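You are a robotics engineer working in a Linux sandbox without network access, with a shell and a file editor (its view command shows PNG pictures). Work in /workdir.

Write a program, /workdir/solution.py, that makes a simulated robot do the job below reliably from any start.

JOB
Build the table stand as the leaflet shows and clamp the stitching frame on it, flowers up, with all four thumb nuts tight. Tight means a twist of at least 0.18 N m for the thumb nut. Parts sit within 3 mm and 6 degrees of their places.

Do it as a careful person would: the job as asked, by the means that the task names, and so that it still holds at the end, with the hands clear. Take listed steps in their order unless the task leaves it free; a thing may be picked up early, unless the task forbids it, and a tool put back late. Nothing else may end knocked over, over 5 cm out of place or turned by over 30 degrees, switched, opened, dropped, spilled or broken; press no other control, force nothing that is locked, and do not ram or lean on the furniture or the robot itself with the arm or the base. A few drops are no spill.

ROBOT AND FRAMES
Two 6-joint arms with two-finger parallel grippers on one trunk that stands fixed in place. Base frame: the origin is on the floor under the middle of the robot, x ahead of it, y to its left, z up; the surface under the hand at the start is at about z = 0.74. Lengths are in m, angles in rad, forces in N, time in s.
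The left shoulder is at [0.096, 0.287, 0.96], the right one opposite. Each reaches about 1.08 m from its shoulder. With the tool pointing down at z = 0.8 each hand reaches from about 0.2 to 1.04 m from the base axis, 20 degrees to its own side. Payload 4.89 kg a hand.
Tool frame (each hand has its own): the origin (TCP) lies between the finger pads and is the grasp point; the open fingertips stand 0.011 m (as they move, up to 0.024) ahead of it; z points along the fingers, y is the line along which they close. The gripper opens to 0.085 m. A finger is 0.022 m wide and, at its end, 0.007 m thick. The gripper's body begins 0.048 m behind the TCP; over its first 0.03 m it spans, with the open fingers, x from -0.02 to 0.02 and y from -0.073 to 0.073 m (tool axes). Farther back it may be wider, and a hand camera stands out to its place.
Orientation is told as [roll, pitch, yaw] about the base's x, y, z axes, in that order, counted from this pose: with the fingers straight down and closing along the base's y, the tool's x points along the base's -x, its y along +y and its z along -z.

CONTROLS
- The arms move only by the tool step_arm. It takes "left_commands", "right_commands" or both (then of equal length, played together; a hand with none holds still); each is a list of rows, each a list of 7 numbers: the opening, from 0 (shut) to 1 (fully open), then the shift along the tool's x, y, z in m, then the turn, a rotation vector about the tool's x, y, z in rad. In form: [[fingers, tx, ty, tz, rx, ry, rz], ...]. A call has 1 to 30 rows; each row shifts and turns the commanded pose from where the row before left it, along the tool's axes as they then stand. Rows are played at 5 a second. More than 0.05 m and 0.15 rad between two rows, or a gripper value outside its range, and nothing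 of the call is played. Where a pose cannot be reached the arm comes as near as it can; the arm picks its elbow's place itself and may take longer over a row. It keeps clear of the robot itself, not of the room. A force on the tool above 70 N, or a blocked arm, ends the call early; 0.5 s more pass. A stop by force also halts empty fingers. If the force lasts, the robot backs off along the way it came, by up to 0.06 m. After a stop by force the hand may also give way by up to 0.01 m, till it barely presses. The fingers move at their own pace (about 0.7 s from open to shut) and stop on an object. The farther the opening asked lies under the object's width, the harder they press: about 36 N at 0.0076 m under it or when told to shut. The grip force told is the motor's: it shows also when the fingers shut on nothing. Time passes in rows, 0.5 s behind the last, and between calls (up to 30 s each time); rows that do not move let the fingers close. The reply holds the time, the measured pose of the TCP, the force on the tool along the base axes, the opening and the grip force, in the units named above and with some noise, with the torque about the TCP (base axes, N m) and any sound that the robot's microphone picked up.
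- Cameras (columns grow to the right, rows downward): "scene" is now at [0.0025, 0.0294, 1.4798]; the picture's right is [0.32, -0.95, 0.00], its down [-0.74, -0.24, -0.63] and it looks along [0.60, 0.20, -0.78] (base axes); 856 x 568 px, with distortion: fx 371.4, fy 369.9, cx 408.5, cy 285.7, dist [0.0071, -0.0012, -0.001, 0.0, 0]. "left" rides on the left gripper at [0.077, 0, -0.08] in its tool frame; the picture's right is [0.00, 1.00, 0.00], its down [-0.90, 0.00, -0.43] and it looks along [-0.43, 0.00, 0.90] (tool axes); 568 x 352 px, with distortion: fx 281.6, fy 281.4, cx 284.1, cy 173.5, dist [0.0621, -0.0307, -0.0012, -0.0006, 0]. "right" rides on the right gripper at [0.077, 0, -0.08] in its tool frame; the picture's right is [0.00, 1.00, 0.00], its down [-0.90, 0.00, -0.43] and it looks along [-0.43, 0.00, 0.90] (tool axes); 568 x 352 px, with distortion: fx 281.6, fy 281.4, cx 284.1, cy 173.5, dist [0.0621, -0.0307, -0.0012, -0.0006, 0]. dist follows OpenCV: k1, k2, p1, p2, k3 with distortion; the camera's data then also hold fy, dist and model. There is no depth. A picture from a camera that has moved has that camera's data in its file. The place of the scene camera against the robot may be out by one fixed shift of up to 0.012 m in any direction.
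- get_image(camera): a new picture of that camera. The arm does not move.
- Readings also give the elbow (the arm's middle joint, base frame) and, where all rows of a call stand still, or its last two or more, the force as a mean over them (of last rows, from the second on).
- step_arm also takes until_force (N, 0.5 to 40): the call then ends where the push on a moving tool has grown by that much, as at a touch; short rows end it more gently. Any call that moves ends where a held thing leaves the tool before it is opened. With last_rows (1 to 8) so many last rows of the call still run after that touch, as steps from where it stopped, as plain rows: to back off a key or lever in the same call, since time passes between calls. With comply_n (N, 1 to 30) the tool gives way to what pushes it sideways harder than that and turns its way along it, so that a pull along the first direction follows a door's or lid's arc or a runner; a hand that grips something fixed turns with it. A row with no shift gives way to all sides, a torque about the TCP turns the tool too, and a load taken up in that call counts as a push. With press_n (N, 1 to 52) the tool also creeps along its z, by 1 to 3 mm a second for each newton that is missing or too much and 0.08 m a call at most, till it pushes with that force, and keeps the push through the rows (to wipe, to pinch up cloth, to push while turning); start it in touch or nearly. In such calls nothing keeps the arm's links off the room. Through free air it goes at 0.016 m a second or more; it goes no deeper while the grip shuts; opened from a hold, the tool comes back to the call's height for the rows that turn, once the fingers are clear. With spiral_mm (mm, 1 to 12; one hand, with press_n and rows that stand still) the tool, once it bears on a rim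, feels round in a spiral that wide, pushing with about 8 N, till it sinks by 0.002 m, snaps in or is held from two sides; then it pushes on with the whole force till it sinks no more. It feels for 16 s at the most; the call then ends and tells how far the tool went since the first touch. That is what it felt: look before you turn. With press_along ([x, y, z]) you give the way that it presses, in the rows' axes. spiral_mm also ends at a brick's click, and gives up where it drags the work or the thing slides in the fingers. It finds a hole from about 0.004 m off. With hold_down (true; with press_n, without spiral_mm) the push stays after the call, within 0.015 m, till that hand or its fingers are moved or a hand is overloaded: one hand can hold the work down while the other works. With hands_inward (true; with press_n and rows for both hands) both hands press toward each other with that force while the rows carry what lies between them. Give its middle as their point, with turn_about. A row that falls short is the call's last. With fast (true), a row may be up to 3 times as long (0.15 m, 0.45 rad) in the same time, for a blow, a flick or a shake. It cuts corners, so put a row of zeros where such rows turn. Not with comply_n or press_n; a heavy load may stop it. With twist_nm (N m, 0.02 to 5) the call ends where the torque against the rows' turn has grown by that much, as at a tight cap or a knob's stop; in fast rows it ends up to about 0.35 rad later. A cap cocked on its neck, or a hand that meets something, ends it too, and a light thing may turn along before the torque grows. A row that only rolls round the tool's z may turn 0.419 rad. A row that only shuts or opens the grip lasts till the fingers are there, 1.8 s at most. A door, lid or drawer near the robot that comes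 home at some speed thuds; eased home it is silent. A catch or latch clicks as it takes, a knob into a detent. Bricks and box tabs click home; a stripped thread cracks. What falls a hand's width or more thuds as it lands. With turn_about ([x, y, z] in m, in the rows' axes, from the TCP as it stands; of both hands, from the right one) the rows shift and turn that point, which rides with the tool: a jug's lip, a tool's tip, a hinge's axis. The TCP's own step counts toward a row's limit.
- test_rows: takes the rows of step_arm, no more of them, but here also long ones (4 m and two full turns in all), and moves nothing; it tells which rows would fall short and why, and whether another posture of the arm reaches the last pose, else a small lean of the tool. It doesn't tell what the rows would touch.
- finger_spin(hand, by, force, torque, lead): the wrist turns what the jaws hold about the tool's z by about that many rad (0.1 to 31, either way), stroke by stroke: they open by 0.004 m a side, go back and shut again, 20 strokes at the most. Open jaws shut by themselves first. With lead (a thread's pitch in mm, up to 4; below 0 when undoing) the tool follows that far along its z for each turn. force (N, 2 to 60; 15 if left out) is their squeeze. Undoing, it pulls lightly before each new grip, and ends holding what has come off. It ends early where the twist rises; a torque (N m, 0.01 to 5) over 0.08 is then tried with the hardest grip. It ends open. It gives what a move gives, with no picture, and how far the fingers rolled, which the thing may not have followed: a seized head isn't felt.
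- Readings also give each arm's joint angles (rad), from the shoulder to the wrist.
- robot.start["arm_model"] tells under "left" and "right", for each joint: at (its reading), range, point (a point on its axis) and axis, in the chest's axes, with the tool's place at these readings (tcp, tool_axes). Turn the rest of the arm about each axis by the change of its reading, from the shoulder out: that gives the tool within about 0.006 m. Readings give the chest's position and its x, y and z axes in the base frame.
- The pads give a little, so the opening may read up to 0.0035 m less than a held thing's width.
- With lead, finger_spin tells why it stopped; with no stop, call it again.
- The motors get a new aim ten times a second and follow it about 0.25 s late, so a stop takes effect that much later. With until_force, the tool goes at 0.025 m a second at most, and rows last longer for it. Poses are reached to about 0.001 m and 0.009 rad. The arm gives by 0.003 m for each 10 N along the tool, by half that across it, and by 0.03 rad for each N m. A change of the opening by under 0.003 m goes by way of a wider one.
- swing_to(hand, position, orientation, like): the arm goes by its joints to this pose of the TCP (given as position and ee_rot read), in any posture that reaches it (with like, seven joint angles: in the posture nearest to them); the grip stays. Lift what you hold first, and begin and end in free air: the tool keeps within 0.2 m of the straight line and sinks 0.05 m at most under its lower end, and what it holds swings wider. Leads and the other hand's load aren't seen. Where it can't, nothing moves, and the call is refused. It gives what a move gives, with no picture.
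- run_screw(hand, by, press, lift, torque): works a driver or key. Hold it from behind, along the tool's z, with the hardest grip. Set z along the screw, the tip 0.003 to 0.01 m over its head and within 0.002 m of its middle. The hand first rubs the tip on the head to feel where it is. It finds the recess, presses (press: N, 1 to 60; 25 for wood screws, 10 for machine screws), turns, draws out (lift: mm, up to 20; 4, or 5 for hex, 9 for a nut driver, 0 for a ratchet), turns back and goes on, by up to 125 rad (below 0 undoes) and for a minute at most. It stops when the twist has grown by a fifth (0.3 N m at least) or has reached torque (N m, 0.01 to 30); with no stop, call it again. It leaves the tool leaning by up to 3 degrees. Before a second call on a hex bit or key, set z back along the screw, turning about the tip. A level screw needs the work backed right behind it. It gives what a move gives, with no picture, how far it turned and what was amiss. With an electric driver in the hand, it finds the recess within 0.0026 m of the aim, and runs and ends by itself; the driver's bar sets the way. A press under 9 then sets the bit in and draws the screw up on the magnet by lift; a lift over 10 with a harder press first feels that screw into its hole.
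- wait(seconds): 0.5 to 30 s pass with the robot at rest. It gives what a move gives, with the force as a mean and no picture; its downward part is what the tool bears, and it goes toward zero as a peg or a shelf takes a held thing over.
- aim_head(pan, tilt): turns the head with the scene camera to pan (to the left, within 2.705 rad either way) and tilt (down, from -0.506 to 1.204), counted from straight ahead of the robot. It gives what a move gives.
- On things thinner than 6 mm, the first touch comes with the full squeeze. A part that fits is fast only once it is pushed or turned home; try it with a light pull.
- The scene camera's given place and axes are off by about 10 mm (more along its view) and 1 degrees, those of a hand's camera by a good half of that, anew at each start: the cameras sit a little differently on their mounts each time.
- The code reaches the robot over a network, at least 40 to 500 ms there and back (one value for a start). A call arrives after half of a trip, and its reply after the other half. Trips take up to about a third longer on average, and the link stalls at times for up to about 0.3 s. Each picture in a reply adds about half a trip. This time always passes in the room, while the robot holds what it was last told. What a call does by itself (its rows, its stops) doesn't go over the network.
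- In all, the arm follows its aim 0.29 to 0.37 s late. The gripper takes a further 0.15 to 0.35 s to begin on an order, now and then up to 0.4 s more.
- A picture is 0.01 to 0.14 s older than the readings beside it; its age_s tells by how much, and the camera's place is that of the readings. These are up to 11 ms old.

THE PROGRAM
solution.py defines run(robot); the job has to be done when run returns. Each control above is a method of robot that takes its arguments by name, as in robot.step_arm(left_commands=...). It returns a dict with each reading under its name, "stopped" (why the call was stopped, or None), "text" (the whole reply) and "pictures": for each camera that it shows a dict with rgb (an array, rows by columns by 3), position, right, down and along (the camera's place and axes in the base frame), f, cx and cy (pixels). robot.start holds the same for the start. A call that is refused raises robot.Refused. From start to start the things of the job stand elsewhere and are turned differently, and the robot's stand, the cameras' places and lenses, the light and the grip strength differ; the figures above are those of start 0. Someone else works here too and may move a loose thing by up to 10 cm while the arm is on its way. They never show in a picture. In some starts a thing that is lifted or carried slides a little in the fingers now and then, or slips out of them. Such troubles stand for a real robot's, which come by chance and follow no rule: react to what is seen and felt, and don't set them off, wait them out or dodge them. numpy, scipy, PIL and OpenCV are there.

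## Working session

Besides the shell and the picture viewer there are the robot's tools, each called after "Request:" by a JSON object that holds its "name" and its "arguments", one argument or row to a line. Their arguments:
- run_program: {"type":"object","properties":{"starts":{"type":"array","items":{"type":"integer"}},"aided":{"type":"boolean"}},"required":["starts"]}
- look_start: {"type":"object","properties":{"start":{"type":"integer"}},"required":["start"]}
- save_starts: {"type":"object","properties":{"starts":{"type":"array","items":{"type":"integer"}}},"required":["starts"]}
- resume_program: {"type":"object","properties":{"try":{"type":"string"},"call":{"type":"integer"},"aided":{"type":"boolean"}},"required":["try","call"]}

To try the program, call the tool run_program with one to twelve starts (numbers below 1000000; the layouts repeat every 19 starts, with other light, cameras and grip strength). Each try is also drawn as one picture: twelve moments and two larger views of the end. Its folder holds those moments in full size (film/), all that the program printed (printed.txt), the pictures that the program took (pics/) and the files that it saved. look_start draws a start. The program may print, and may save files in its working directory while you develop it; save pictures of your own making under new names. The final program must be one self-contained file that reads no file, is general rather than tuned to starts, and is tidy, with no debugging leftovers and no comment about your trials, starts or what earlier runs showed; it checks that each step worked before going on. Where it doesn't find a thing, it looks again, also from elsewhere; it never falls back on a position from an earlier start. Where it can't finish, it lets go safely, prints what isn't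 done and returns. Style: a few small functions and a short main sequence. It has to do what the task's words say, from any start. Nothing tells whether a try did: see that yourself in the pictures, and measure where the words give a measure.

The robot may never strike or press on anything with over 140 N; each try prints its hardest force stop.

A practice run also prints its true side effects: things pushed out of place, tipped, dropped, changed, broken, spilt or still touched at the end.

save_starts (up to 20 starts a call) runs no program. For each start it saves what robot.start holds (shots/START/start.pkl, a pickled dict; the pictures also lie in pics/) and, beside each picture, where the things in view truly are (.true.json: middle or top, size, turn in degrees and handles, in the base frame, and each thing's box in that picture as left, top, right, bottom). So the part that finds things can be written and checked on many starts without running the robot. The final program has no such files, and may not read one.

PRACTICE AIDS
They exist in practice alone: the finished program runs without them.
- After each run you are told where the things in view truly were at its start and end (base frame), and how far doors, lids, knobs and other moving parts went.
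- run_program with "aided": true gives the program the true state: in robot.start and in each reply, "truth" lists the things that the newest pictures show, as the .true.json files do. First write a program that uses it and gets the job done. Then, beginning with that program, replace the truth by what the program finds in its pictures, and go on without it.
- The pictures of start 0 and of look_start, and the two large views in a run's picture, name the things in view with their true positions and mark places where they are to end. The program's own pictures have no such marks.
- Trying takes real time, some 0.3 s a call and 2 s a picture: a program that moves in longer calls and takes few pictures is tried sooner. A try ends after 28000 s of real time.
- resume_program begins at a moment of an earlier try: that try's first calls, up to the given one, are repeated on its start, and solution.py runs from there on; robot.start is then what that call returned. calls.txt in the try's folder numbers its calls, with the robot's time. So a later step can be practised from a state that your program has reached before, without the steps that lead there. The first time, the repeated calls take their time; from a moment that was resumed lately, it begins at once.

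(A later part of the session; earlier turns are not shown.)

Request:
{"name": "run_program", "arguments": {
  "starts": [1,18,13,14,2,19,26,23,25,28,11,16]
}}

```text
start 1: the program ran to its end; ended at 1493 s after 396 calls; force stops 0; side effects: none; picture: runs/013_start1/film.png
truly, at the start (base frame, m): stand board middle [0.583, 0.162, 0.751], turned -91.0 degrees; stand leg middle [0.66, -0.053, 0.819], turned -94.0 degrees; toe clamp middle [0.578, -0.106, 0.75], turned -126.0 degrees; stand leg middle [0.656, -0.12, 0.819], turned -94.0 degrees; toe clamp middle [0.405, 0.004, 0.75], turned 1.0 degrees; stand leg middle [0.652, -0.185, 0.819], turned -94.0 degrees; toe clamp middle [0.49, -0.121, 0.75], turned 114.0 degrees; stand leg middle [0.647, -0.252, 0.819], turned -94.0 degrees; toe clamp middle [0.46, -0.253, 0.75], turned 126.0 degrees; side bar middle [0.639, 0.475, 0.75], turned -1.0 degrees; side bar middle [0.82, 0.429, 0.75], turned 35.0 degrees; stitching frame middle [0.496, 0.475, 0.747], turned -89.0 degrees; needle dish middle [0.554, -0.312, 0.752], turned -164.0 degrees; pincushion middle [0.553, -0.128, 0.763], turned 162.0 degrees; chart post middle [0.731, -0.085, 0.823], turned -90.0 degrees; stitch chart card middle [0.729, -0.22, 0.78], turned -90.0 degrees
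truly, at the end (base frame, m): stand board middle [0.583, 0.162, 0.751], turned -91.0 degrees; stand leg middle [0.484, 0.048, 0.821], turned 88.0 degrees; toe clamp middle [0.667, 0.045, 0.878], turned -91.0 degrees; stand leg middle [0.488, 0.278, 0.821], turned 88.0 degrees; toe clamp middle [0.498, 0.278, 0.878], turned 90.0 degrees; stand leg middle [0.681, 0.276, 0.821], turned 178.0 degrees; toe clamp middle [0.669, 0.276, 0.878], turned -90.0 degrees; toe clamp middle [0.495, 0.047, 0.878], turned 89.0 degrees; side bar middle [0.584, 0.281, 0.862], turned 89.0 degrees; side bar middle [0.581, 0.042, 0.862], turned -91.0 degrees; stitching frame middle [0.583, 0.161, 0.871], turned -91.0 degrees; needle dish middle [0.472, 0.204, 0.768], turned -91.0 degrees; pincushion middle [0.47, 0.108, 0.771], turned -79.0 degrees; chart post middle [0.705, 0.16, 0.825], turned -91.0 degrees; stitch chart card middle [0.705, 0.161, 0.924], turned -91.0 degrees; thumb nut middle [0.484, 0.048, 0.896], turned -153.0 degrees
the stand is built and the frame is clamped

start 18: the program ran to its end; ended at 1465 s after 380 calls; force stops 0; side effects: none; picture: runs/013_start18/film.png
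truly, at the start (base frame, m): stand board middle [0.537, 0.146, 0.751], turned -92.0 degrees; stand leg middle [0.609, -0.067, 0.819], turned -93.0 degrees; toe clamp middle [0.421, -0.063, 0.75], turned 96.0 degrees; stand leg middle [0.605, -0.134, 0.819], turned -93.0 degrees; toe clamp middle [0.437, -0.116, 0.75], turned -88.0 degrees; stand leg middle [0.601, -0.2, 0.819], turned -93.0 degrees; toe clamp middle [0.395, -0.207, 0.75], turned -34.0 degrees; stand leg middle [0.597, -0.267, 0.819], turned -93.0 degrees; toe clamp middle [0.408, -0.295, 0.75], turned -80.0 degrees; side bar middle [0.62, 0.499, 0.75], turned -8.0 degrees; side bar middle [0.744, 0.445, 0.75], turned -1.0 degrees; stitching frame middle [0.464, 0.484, 0.747], turned -95.0 degrees; needle dish middle [0.511, -0.099, 0.752], turned -91.0 degrees; pincushion middle [0.502, -0.163, 0.76], turned -3.0 degrees; chart post middle [0.709, -0.105, 0.823], turned -98.0 degrees; stitch chart card middle [0.687, -0.239, 0.78], turned -98.0 degrees
truly, at the end (base frame, m): stand board middle [0.537, 0.146, 0.751], turned -92.0 degrees; stand leg middle [0.436, 0.035, 0.821], turned 87.0 degrees; toe clamp middle [0.455, 0.265, 0.878], turned 90.0 degrees; stand leg middle [0.638, 0.258, 0.821], turned 177.0 degrees; toe clamp middle [0.619, 0.029, 0.878], turned -92.0 degrees; toe clamp middle [0.448, 0.035, 0.878], turned 89.0 degrees; stand leg middle [0.444, 0.265, 0.821], turned 87.0 degrees; toe clamp middle [0.627, 0.259, 0.878], turned -93.0 degrees; side bar middle [0.541, 0.266, 0.862], turned 88.0 degrees; side bar middle [0.534, 0.026, 0.862], turned -92.0 degrees; stitching frame middle [0.538, 0.146, 0.871], turned -92.0 degrees; needle dish middle [0.426, 0.191, 0.768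], turned 88.0 degrees; pincushion middle [0.423, 0.095, 0.771], turned -171.0 degrees; chart post middle [0.659, 0.142, 0.825], turned -92.0 degrees; stitch chart card middle [0.659, 0.143, 0.924], turned -92.0 degrees; thumb nut middle [0.638, 0.258, 0.896], turned 30.0 degrees
the stand is built and the frame is clamped

start 13: the program ran to its end; ended at 1638 s after 434 calls; force stops 0; side effects: none; picture: runs/013_start13/film.png
truly, at the start (base frame, m): stand board middle [0.687, 0.217, 0.751], turned -91.0 degrees; stand leg middle [0.755, 0.005, 0.819], turned -89.0 degrees; toe clamp middle [0.56, 0.027, 0.75], turned 33.0 degrees; stand leg middle [0.756, -0.062, 0.819], turned -89.0 degrees; toe clamp middle [0.684, 0.041, 0.75], turned -90.0 degrees; stand leg middle [0.758, -0.128, 0.819], turned -89.0 degrees; toe clamp middle [0.582, -0.095, 0.75], turned 89.0 degrees; stand leg middle [0.759, -0.195, 0.819], turned -89.0 degrees; toe clamp middle [0.499, 0.035, 0.75], turned -151.0 degrees; side bar middle [0.729, 0.51, 0.75], turned 1.0 degrees; side bar middle [0.911, 0.543, 0.75], turned -108.0 degrees; stitching frame middle [0.594, 0.517, 0.747], turned -90.0 degrees; needle dish middle [0.669, -0.048, 0.752], turned -106.0 degrees; pincushion middle [0.976, -0.065, 0.762], turned -90.0 degrees; chart post middle [0.833, -0.022, 0.823], turned -90.0 degrees; stitch chart card middle [0.831, -0.157, 0.78], turned -90.0 degrees
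truly, at the end (base frame, m): stand board middle [0.687, 0.217, 0.751], turned -91.0 degrees; stand leg middle [0.782, 0.1, 0.821], turned 178.0 degrees; toe clamp middle [0.6, 0.104, 0.878], turned 90.0 degrees; toe clamp middle [0.603, 0.334, 0.878], turned 90.0 degrees; stand leg middle [0.592, 0.333, 0.821], turned -91.0 degrees; toe clamp middle [0.771, 0.1, 0.878], turned -91.0 degrees; stand leg middle [0.588, 0.103, 0.821], turned -2.0 degrees; toe clamp middle [0.776, 0.331, 0.878], turned -92.0 degrees; side bar middle [0.69, 0.336, 0.862], turned 89.0 degrees; side bar middle [0.686, 0.097, 0.862], turned -91.0 degrees; stitching frame middle [0.687, 0.216, 0.871], turned -91.0 degrees; needle dish middle [0.577, 0.259, 0.768], turned -91.0 degrees; pincushion middle [0.574, 0.164, 0.771], turned -77.0 degrees; chart post middle [0.833, -0.022, 0.823], turned -90.0 degrees; stitch chart card middle [0.831, -0.157, 0.78], turned -90.0 degrees; thumb nut middle [0.782, 0.1, 0.896], turned -71.0 degrees
stopped: the left arm was stopped: stopped in row 3 (left hand): the force on the tool changed by as much as was asked; the commanded pose now lies on the row's line, as far along as the tool got
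not done: thumb nut, chart post, card

start 14: the program ran to its end; ended at 1627 s after 405 calls; force stops 0; side effects: none; picture: runs/013_start14/film.png
truly, at the start (base frame, m): stand board middle [0.647, 0.269, 0.751], turned -91.0 degrees; stand leg middle [0.693, 0.078, 0.819], turned -90.0 degrees; toe clamp middle [0.856, 0.005, 0.75], turned -122.0 degrees; stand leg middle [0.693, 0.011, 0.819], turned -90.0 degrees; toe clamp middle [0.539, 0.083, 0.75], turned -75.0 degrees; stand leg middle [0.692, -0.055, 0.819], turned -90.0 degrees; toe clamp middle [0.496, -0.1, 0.75], turned 30.0 degrees; stand leg middle [0.692, -0.122, 0.819], turned -90.0 degrees; toe clamp middle [0.553, -0.182, 0.75], turned -160.0 degrees; side bar middle [0.698, 0.6, 0.75], turned 4.0 degrees; side bar middle [0.847, 0.596, 0.75], turned -146.0 degrees; stitching frame middle [0.555, 0.592, 0.747], turned -96.0 degrees; needle dish middle [0.615, -0.022, 0.752], turned -104.0 degrees; pincushion middle [0.897, -0.105, 0.762], turned -162.0 degrees; chart post middle [0.778, 0.031, 0.823], turned -90.0 degrees; stitch chart card middle [0.776, -0.104, 0.78], turned -90.0 degrees
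truly, at the end (base frame, m): stand board middle [0.647, 0.269, 0.751], turned -91.0 degrees; toe clamp middle [0.559, 0.155, 0.878], turned 90.0 degrees; stand leg middle [0.745, 0.383, 0.821], turned 178.0 degrees; toe clamp middle [0.562, 0.384, 0.878], turned 90.0 degrees; stand leg middle [0.548, 0.155, 0.821], turned 178.0 degrees; toe clamp middle [0.731, 0.153, 0.878], turned -91.0 degrees; stand leg middle [0.551, 0.385, 0.821], turned 88.0 degrees; toe clamp middle [0.734, 0.383, 0.878], turned -90.0 degrees; side bar middle [0.648, 0.388, 0.862], turned 90.0 degrees; side bar middle [0.646, 0.149, 0.862], turned -91.0 degrees; stitching frame middle [0.647, 0.269, 0.871], turned -90.0 degrees; needle dish middle [0.534, 0.311, 0.768], turned -91.0 degrees; pincushion middle [0.534, 0.215, 0.771], turned 70.0 degrees; chart post middle [0.769, 0.267, 0.825], turned -91.0 degrees; stitch chart card middle [0.769, 0.268, 0.93], turned 90.0 degrees; thumb nut middle [0.548, 0.155, 0.896], turned 32.0 degrees
not done: card, thumb nut

start 2: the program ran to its end; ended at 1601 s after 350 calls; force stops 0; side effects: none; picture: runs/013_start2/film.png
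truly, at the start (base frame, m): stand board middle [0.579, 0.267, 0.751], turned -88.0 degrees; stand leg middle [0.599, 0.074, 0.819], turned -91.0 degrees; toe clamp middle [0.387, 0.07, 0.75], turned -11.0 degrees; stand leg middle [0.598, 0.007, 0.819], turned -91.0 degrees; toe clamp middle [0.351, 0.182, 0.75], turned -18.0 degrees; stand leg middle [0.597, -0.059, 0.819], turned -91.0 degrees; toe clamp middle [0.446, -0.057, 0.75], turned -38.0 degrees; stand leg middle [0.596, -0.126, 0.819], turned -91.0 degrees; toe clamp middle [0.441, -0.172, 0.75], turned -77.0 degrees; side bar middle [0.597, 0.577, 0.75], turned -6.0 degrees; side bar middle [0.742, 0.568, 0.75], turned -178.0 degrees; stitching frame middle [0.451, 0.579, 0.747], turned -90.0 degrees; needle dish middle [0.511, 0.054, 0.752], turned -68.0 degrees; pincushion middle [0.365, -0.17, 0.762], turned -13.0 degrees; chart post middle [0.705, 0.006, 0.823], turned -101.0 degrees; stitch chart card middle [0.678, -0.126, 0.78], turned -101.0 degrees
truly, at the end (base frame, m): stand board middle [0.579, 0.267, 0.751], turned -88.0 degrees; stand leg middle [0.478, 0.379, 0.821], turned 92.0 degrees; toe clamp middle [0.489, 0.38, 0.878], turned 91.0 degrees; stand leg middle [0.485, 0.149, 0.821], turned -179.0 degrees; toe clamp middle [0.661, 0.383, 0.878], turned -89.0 degrees; stand leg middle [0.672, 0.384, 0.821], turned -178.0 degrees; toe clamp middle [0.668, 0.153, 0.878], turned -88.0 degrees; stand leg middle [0.679, 0.155, 0.821], turned -180.0 degrees; toe clamp middle [0.496, 0.149, 0.878], turned 87.0 degrees; side bar middle [0.582, 0.147, 0.862], turned -88.0 degrees; side bar middle [0.575, 0.386, 0.862], turned 92.0 degrees; stitching frame middle [0.579, 0.267, 0.871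], turned -88.0 degrees; needle dish middle [0.466, 0.303, 0.768], turned -88.0 degrees; pincushion middle [0.468, 0.209, 0.771], turned -117.0 degrees; chart post middle [0.705, 0.006, 0.823], turned -101.0 degrees; stitch chart card middle [0.678, -0.126, 0.78], turned -101.0 degrees
stopped: the nut does not turn: it turns too hard, or the strokes slip, at about 0.23 N m
not done: thumb nut, thumb nut, thumb nut, thumb nut, chart post, card

start 19: the program ran to its end; ended at 1786 s after 444 calls; force stops 0; side effects: none; picture: runs/013_start19/film.png
truly, at the start (base frame, m): stand board middle [0.631, 0.26, 0.751], turned -90.0 degrees; stand leg middle [0.7, 0.043, 0.819], turned -93.0 degrees; toe clamp middle [0.435, 0.227, 0.75], turned 1.0 degrees; stand leg middle [0.696, -0.024, 0.819], turned -93.0 degrees; toe clamp middle [0.457, 0.011, 0.75], turned 134.0 degrees; stand leg middle [0.692, -0.09, 0.819], turned -93.0 degrees; toe clamp middle [0.611, 0.064, 0.75], turned 176.0 degrees; stand leg middle [0.689, -0.157, 0.819], turned -93.0 degrees; toe clamp middle [0.443, -0.068, 0.75], turned -149.0 degrees; side bar middle [0.717, 0.621, 0.75], turned 44.0 degrees; side bar middle [0.839, 0.361, 0.75], turned 7.0 degrees; stitching frame middle [0.518, 0.57, 0.747], turned -87.0 degrees; needle dish middle [0.53, -0.08, 0.752], turned 158.0 degrees; pincushion middle [0.834, 0.148, 0.762], turned 87.0 degrees; chart post middle [0.781, 0.015, 0.823], turned -90.0 degrees; stitch chart card middle [0.779, -0.12, 0.78], turned -90.0 degrees
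truly, at the end (base frame, m): stand board middle [0.631, 0.26, 0.751], turned -90.0 degrees; stand leg middle [0.728, 0.375, 0.821], turned 89.0 degrees; toe clamp middle [0.718, 0.145, 0.878], turned -92.0 degrees; toe clamp middle [0.546, 0.145, 0.878], turned 89.0 degrees; stand leg middle [0.534, 0.145, 0.821], turned 179.0 degrees; toe clamp middle [0.545, 0.375, 0.878], turned 91.0 degrees; stand leg middle [0.534, 0.375, 0.821], turned 89.0 degrees; toe clamp middle [0.717, 0.375, 0.878], turned -89.0 degrees; side bar middle [0.631, 0.38, 0.862], turned 90.0 degrees; side bar middle [0.632, 0.14, 0.862], turned -90.0 degrees; stitching frame middle [0.632, 0.26, 0.871], turned -90.0 degrees; needle dish middle [0.519, 0.299, 0.768], turned 90.0 degrees; pincushion middle [0.519, 0.205, 0.771], turned -24.0 degrees; chart post middle [0.753, 0.26, 0.825], turned -90.0 degrees; stitch chart card middle [0.751, 0.26, 0.924], turned 90.0 degrees; thumb nut middle [0.728, 0.145, 0.896], turned -117.0 degrees
solution.py:1087: UserWarning: Gimbal lock detected. Setting third angle to zero since it is not possible to uniquely determine all angles.
  found = mosaic.search(self.whole(lost[0]), outline, self.rests(kind, thorough), self.known(), len(lost), least)
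the stand is built and the frame is clamped

start 26: the program ran to its end; ended at 1502 s after 414 calls; force stops 0; side effects: none; picture: runs/013_start26/film.png
truly, at the start (base frame, m): stand board middle [0.618, 0.254, 0.751], turned 5.0 degrees; stand leg middle [0.657, 0.053, 0.819], turned -90.0 degrees; toe clamp middle [0.473, 0.014, 0.75], turned -95.0 degrees; stand leg middle [0.657, -0.014, 0.819], turned -90.0 degrees; toe clamp middle [0.408, 0.052, 0.75], turned -45.0 degrees; stand leg middle [0.657, -0.08, 0.819], turned -90.0 degrees; toe clamp middle [0.483, -0.043, 0.75], turned -60.0 degrees; stand leg middle [0.657, -0.147, 0.819], turned -90.0 degrees; toe clamp middle [0.529, -0.175, 0.75], turned 103.0 degrees; side bar middle [0.608, 0.577, 0.75], turned 171.0 degrees; side bar middle [0.727, 0.584, 0.75], turned 178.0 degrees; stitching frame middle [0.473, 0.579, 0.747], turned -87.0 degrees; needle dish middle [0.586, 0.007, 0.752], turned 92.0 degrees; pincushion middle [0.875, -0.019, 0.762], turned 0.0 degrees; chart post middle [0.741, 0.007, 0.823], turned -93.0 degrees; stitch chart card middle [0.732, -0.127, 0.78], turned -93.0 degrees
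truly, at the end (base frame, m): stand board middle [0.618, 0.254, 0.751], turned 5.0 degrees; stand leg middle [0.742, 0.168, 0.821], turned -176.0 degrees; toe clamp middle [0.511, 0.157, 0.878], turned -175.0 degrees; stand leg middle [0.723, 0.362, 0.821], turned -176.0 degrees; toe clamp middle [0.494, 0.328, 0.878], turned 1.0 degrees; stand leg middle [0.513, 0.147, 0.821], turned -176.0 degrees; toe clamp middle [0.742, 0.179, 0.878], turned -175.0 degrees; stand leg middle [0.494, 0.339, 0.821], turned 94.0 degrees; toe clamp middle [0.724, 0.35, 0.878], turned 7.0 degrees; side bar middle [0.737, 0.265, 0.862], turned 6.0 degrees; side bar middle [0.498, 0.242, 0.862], turned -175.0 degrees; stitching frame middle [0.617, 0.254, 0.871], turned 5.0 degrees; needle dish middle [0.588, 0.139, 0.768], turned 6.0 degrees; pincushion middle [0.683, 0.148, 0.771], turned -82.0 degrees; chart post middle [0.606, 0.375, 0.825], turned 6.0 degrees; stitch chart card middle [0.606, 0.375, 0.924], turned -174.0 degrees
the stand is built and the frame is clamped

start 23: the program ran to its end; ended at 447 s after 194 calls; force stops 0; side effects: none; picture: runs/013_start23/film.png
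truly, at the start (base frame, m): stand board middle [0.593, 0.212, 0.751], turned -91.0 degrees; stand leg middle [0.651, -0.021, 0.819], turned -95.0 degrees; toe clamp middle [0.415, 0.011, 0.75], turned -103.0 degrees; stand leg middle [0.645, -0.088, 0.819], turned -95.0 degrees; toe clamp middle [0.818, -0.109, 0.75], turned -155.0 degrees; stand leg middle [0.64, -0.153, 0.819], turned -95.0 degrees; toe clamp middle [0.415, -0.1, 0.75], turned -108.0 degrees; stand leg middle [0.634, -0.22, 0.819], turned -95.0 degrees; toe clamp middle [0.492, -0.161, 0.75], turned -109.0 degrees; side bar middle [0.638, 0.509, 0.75], turned -1.0 degrees; side bar middle [0.814, 0.546, 0.75], turned 178.0 degrees; stitching frame middle [0.514, 0.52, 0.747], turned -90.0 degrees; needle dish middle [0.514, 0.009, 0.752], turned 171.0 degrees; pincushion middle [0.48, -0.071, 0.762], turned 11.0 degrees; chart post middle [0.727, -0.031, 0.823], turned -87.0 degrees; stitch chart card middle [0.733, -0.166, 0.78], turned -87.0 degrees
truly, at the end (base frame, m): stand board middle [0.593, 0.212, 0.751], turned -91.0 degrees; stand leg middle [0.688, 0.095, 0.821], turned 89.0 degrees; toe clamp middle [0.415, 0.011, 0.75], turned -103.0 degrees; stand leg middle [0.522, -0.171, 0.752], turned -1.0 degrees; toe clamp middle [0.818, -0.109, 0.75], turned -155.0 degrees; stand leg middle [0.692, 0.325, 0.821], turned 179.0 degrees; toe clamp middle [0.415, -0.1, 0.75], turned -108.0 degrees; stand leg middle [0.494, 0.098, 0.821], turned -1.0 degrees; toe clamp middle [0.484, -0.162, 0.75], turned -103.0 degrees; side bar middle [0.638, 0.509, 0.75], turned -1.0 degrees; side bar middle [0.814, 0.546, 0.75], turned 178.0 degrees; stitching frame middle [0.514, 0.52, 0.747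], turned -90.0 degrees; needle dish middle [0.481, 0.254, 0.768], turned -91.0 degrees; pincushion middle [0.48, 0.159, 0.771], turned -93.0 degrees; chart post middle [0.727, -0.031, 0.823], turned -87.0 degrees; stitch chart card middle [0.733, -0.166, 0.78], turned -87.0 degrees
stopped: no leg can be taken
not done: leg, side bar, side bar, frame, toe clamp, toe clamp, toe clamp, toe clamp, thumb nut, thumb nut, thumb nut, thumb nut, chart post, card

start 25: the program ran to its end; ended at 1083 s after 465 calls; force stops 0; side effects: none; picture: runs/013_start25/film.png
truly, at the start (base frame, m): stand board middle [0.581, 0.21, 0.751], turned -90.0 degrees; stand leg middle [0.649, -0.005, 0.819], turned -89.0 degrees; toe clamp middle [0.485, 0.02, 0.75], turned 125.0 degrees; stand leg middle [0.65, -0.072, 0.819], turned -89.0 degrees; toe clamp middle [0.557, -0.098, 0.75], turned -81.0 degrees; stand leg middle [0.652, -0.138, 0.819], turned -89.0 degrees; toe clamp middle [0.483, -0.139, 0.75], turned -100.0 degrees; stand leg middle [0.654, -0.205, 0.819], turned -89.0 degrees; toe clamp middle [0.579, -0.244, 0.75], turned -85.0 degrees; side bar middle [0.633, 0.52, 0.75], turned 0.0 degrees; side bar middle [0.782, 0.448, 0.75], turned 169.0 degrees; stitching frame middle [0.486, 0.538, 0.747], turned -85.0 degrees; needle dish middle [0.566, -0.011, 0.752], turned -66.0 degrees; pincushion middle [0.801, -0.081, 0.762], turned -136.0 degrees; chart post middle [0.731, -0.035, 0.823], turned -90.0 degrees; stitch chart card middle [0.729, -0.17, 0.78], turned -90.0 degrees
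truly, at the end (base frame, m): stand board middle [0.615, 0.231, 0.751], turned -75.0 degrees; stand leg middle [0.649, 0.062, 0.773], turned -76.0 degrees; toe clamp middle [0.485, 0.02, 0.75], turned 125.0 degrees; stand leg middle [0.68, 0.367, 0.821], turned 104.0 degrees; toe clamp middle [0.557, -0.098, 0.75], turned -81.0 degrees; stand leg middle [0.738, 0.145, 0.821], turned -166.0 degrees; toe clamp middle [0.483, -0.139, 0.75], turned -100.0 degrees; stand leg middle [0.55, 0.096, 0.821], turned 14.0 degrees; toe clamp middle [0.579, -0.244, 0.75], turned -85.0 degrees; side bar middle [0.633, 0.52, 0.75], turned 0.0 degrees; side bar middle [0.782, 0.448, 0.75], turned 169.0 degrees; stitching frame middle [0.486, 0.538, 0.747], turned -85.0 degrees; needle dish middle [0.497, 0.243, 0.768], turned 105.0 degrees; pincushion middle [0.521, 0.15, 0.771], turned 129.0 degrees; chart post middle [0.731, -0.035, 0.823], turned -90.0 degrees; stitch chart card middle [0.729, -0.17, 0.78], turned -90.0 degrees
stopped: no leg can be taken
not done: leg, side bar, side bar, frame, toe clamp, toe clamp, toe clamp, toe clamp, thumb nut, thumb nut, thumb nut, thumb nut, chart post, card

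start 28: the program ran to its end; ended at 601 s after 246 calls; force stops 0; side effects: none; picture: runs/013_start28/film.png
truly, at the start (base frame, m): stand board middle [0.581, 0.21, 0.751], turned -90.0 degrees; stand leg middle [0.66, 0.004, 0.819], turned -90.0 degrees; toe clamp middle [0.52, 0.015, 0.75], turned -155.0 degrees; stand leg middle [0.66, -0.063, 0.819], turned -90.0 degrees; toe clamp middle [0.502, -0.098, 0.75], turned -20.0 degrees; stand leg middle [0.659, -0.129, 0.819], turned -90.0 degrees; toe clamp middle [0.444, -0.086, 0.75], turned 177.0 degrees; stand leg middle [0.659, -0.196, 0.819], turned -90.0 degrees; toe clamp middle [0.455, -0.188, 0.75], turned -175.0 degrees; side bar middle [0.769, 0.467, 0.75], turned 179.0 degrees; side bar middle [0.682, 0.565, 0.75], turned -2.0 degrees; stitching frame middle [0.54, 0.518, 0.747], turned -100.0 degrees; needle dish middle [0.582, 0.007, 0.752], turned -94.0 degrees; pincushion middle [0.815, -0.007, 0.762], turned -177.0 degrees; chart post middle [0.731, -0.035, 0.823], turned -90.0 degrees; stitch chart card middle [0.729, -0.17, 0.78], turned -90.0 degrees
truly, at the end (base frame, m): stand board middle [0.581, 0.21, 0.751], turned -90.0 degrees; stand leg middle [0.66, 0.004, 0.819], turned -90.0 degrees; toe clamp middle [0.52, 0.015, 0.75], turned -155.0 degrees; stand leg middle [0.66, -0.063, 0.819], turned -90.0 degrees; toe clamp middle [0.502, -0.098, 0.75], turned -20.0 degrees; stand leg middle [0.659, -0.129, 0.819], turned -90.0 degrees; toe clamp middle [0.444, -0.086, 0.75], turned 177.0 degrees; stand leg middle [0.659, -0.196, 0.819], turned -90.0 degrees; toe clamp middle [0.455, -0.188, 0.75], turned -175.0 degrees; side bar middle [0.769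, 0.467, 0.75], turned 179.0 degrees; side bar middle [0.682, 0.565, 0.75], turned -2.0 degrees; stitching frame middle [0.54, 0.518, 0.747], turned -100.0 degrees; needle dish middle [0.469, 0.251, 0.768], turned -90.0 degrees; pincushion middle [0.586, -0.045, 0.763], turned 157.0 degrees; chart post middle [0.731, -0.035, 0.823], turned -90.0 degrees; stitch chart card middle [0.729, -0.17, 0.78], turned -90.0 degrees
stopped: no pincushion can be taken
not done: pincushion, leg, leg, leg, leg, side bar, side bar, frame, toe clamp, toe clamp, toe clamp, toe clamp, thumb nut, thumb nut, thumb nut, thumb nut, chart post, card

start 11: the program ran to its end; ended at 1497 s after 397 calls; force stops 0; side effects: none; picture: runs/013_start11/film.png
truly, at the start (base frame, m): stand board middle [0.585, 0.202, 0.751], turned 0.0 degrees; stand leg middle [0.585, -0.003, 0.819], turned -84.0 degrees; toe clamp middle [0.404, 0.009, 0.75], turned 24.0 degrees; stand leg middle [0.593, -0.07, 0.819], turned -84.0 degrees; toe clamp middle [0.434, -0.201, 0.75], turned -51.0 degrees; stand leg middle [0.6, -0.136, 0.819], turned -84.0 degrees; toe clamp middle [0.459, -0.099, 0.75], turned 178.0 degrees; stand leg middle [0.608, -0.202, 0.819], turned -84.0 degrees; toe clamp middle [0.355, -0.113, 0.75], turned 0.0 degrees; side bar middle [0.57, 0.544, 0.75], turned -2.0 degrees; side bar middle [0.73, 0.563, 0.75], turned -96.0 degrees; stitching frame middle [0.434, 0.523, 0.747], turned -83.0 degrees; needle dish middle [0.512, -0.044, 0.752], turned -87.0 degrees; pincushion middle [0.807, -0.07, 0.762], turned 168.0 degrees; chart post middle [0.681, -0.035, 0.823], turned -90.0 degrees; stitch chart card middle [0.679, -0.17, 0.78], turned -90.0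 degrees
truly, at the end (base frame, m): stand board middle [0.585, 0.202, 0.751], turned 0.0 degrees; stand leg middle [0.471, 0.299, 0.821], turned 88.0 degrees; toe clamp middle [0.47, 0.288, 0.878], turned -1.0 degrees; stand leg middle [0.47, 0.106, 0.821], turned 178.0 degrees; toe clamp middle [0.7, 0.287, 0.878], turned 0.0 degrees; stand leg middle [0.701, 0.298, 0.821], turned 178.0 degrees; toe clamp middle [0.699, 0.115, 0.878], turned 180.0 degrees; stand leg middle [0.7, 0.104, 0.821], turned 179.0 degrees; toe clamp middle [0.469, 0.116, 0.878], turned -180.0 degrees; side bar middle [0.705, 0.201, 0.862], turned 0.0 degrees; side bar middle [0.465, 0.202, 0.862], turned 180.0 degrees; stitching frame middle [0.585, 0.202, 0.871], turned 0.0 degrees; needle dish middle [0.545, 0.09, 0.768], turned 180.0 degrees; pincushion middle [0.64, 0.089, 0.771], turned -74.0 degrees; chart post middle [0.586, 0.324, 0.825], turned 180.0 degrees; stitch chart card middle [0.586, 0.324, 0.93], turned 179.0 degrees
not done: card, thumb nut

start 16: the program ran to its end; ended at 1661 s after 420 calls; force stops 0; side effects: none; picture: runs/013_start16/film.png
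truly, at the start (base frame, m): stand board middle [0.641, 0.209, 0.751], turned -175.0 degrees; stand leg middle [0.696, 0.002, 0.819], turned -90.0 degrees; toe clamp middle [0.853, -0.098, 0.75], turned -166.0 degrees; stand leg middle [0.696, -0.065, 0.819], turned -90.0 degrees; toe clamp middle [0.571, -0.242, 0.75], turned -116.0 degrees; stand leg middle [0.696, -0.131, 0.819], turned -90.0 degrees; toe clamp middle [0.482, 0.006, 0.75], turned 8.0 degrees; stand leg middle [0.696, -0.198, 0.819], turned -90.0 degrees; toe clamp middle [0.573, 0.01, 0.75], turned -97.0 degrees; side bar middle [0.668, 0.556, 0.75], turned 9.0 degrees; side bar middle [0.855, 0.509, 0.75], turned 134.0 degrees; stitching frame middle [0.519, 0.546, 0.747], turned -92.0 degrees; needle dish middle [0.501, -0.146, 0.752], turned 156.0 degrees; pincushion middle [0.601, -0.086, 0.769], turned 63.0 degrees; chart post middle [0.792, -0.034, 0.823], turned -91.0 degrees; stitch chart card middle [0.788, -0.169, 0.78], turned -91.0 degrees
truly, at the end (base frame, m): stand board middle [0.641, 0.209, 0.751], turned -175.0 degrees; stand leg middle [0.765, 0.123, 0.821], turned -176.0 degrees; toe clamp middle [0.518, 0.284, 0.878], turned 5.0 degrees; stand leg middle [0.747, 0.316, 0.821], turned -176.0 degrees; toe clamp middle [0.747, 0.305, 0.878], turned 3.0 degrees; stand leg middle [0.535, 0.102, 0.821], turned -176.0 degrees; toe clamp middle [0.764, 0.134, 0.878], turned -174.0 degrees; stand leg middle [0.518, 0.296, 0.821], turned 4.0 degrees; toe clamp middle [0.535, 0.113, 0.878], turned -175.0 degrees; side bar middle [0.521, 0.198, 0.862], turned -175.0 degrees; side bar middle [0.76, 0.22, 0.862], turned 6.0 degrees; stitching frame middle [0.642, 0.209, 0.871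], turned -175.0 degrees; needle dish middle [0.671, 0.324, 0.768], turned 6.0 degrees; chart post middle [0.652, 0.088, 0.825], turned -174.0 degrees; stitch chart card middle [0.652, 0.088, 0.924], turned 6.0 degrees; thumb nut middle [0.535, 0.102, 0.896], turned 170.0 degrees
the stand is built and the frame is clamped
```

```bash
cd /workdir; ls; wc -l src/*.py
```

```text
C0.pkl
__pycache__
base.py
build.py
c1.py
c2.py
cal.pkl
dev.py
e1.py
e2.py
e3.py
e4.py
e5.py
e6.py
e7.py
ed.py
exp1.py
exp2.py
fit0.py
lg.sh
m1.py
m2.py
m3.py
mods0.py
ov.py
pics
rd.py
runs
sh.py
shots
solution.py
src
src_012
start0
t0.py
t1.py
t10.py
t11.py
t12.py
t13.py
t14.py
t15.py
t16.py
t17.py
t18.py
t19.py
t2.py
t3.py
t4.py
t5.py
t6.py
t7.py
t7b.py
t8.py
t9.py
tab.py
tune.py
u.py
v
vis0.py
   70 src/a_geometry.py
   46 src/a_log.py
  194 src/b_shapes.py
  297 src/c_vision.py
  156 src/d_arm.py
  157 src/e_plan.py
  221 src/f_bench.py
  373 src/g_job.py
 1514 total
```

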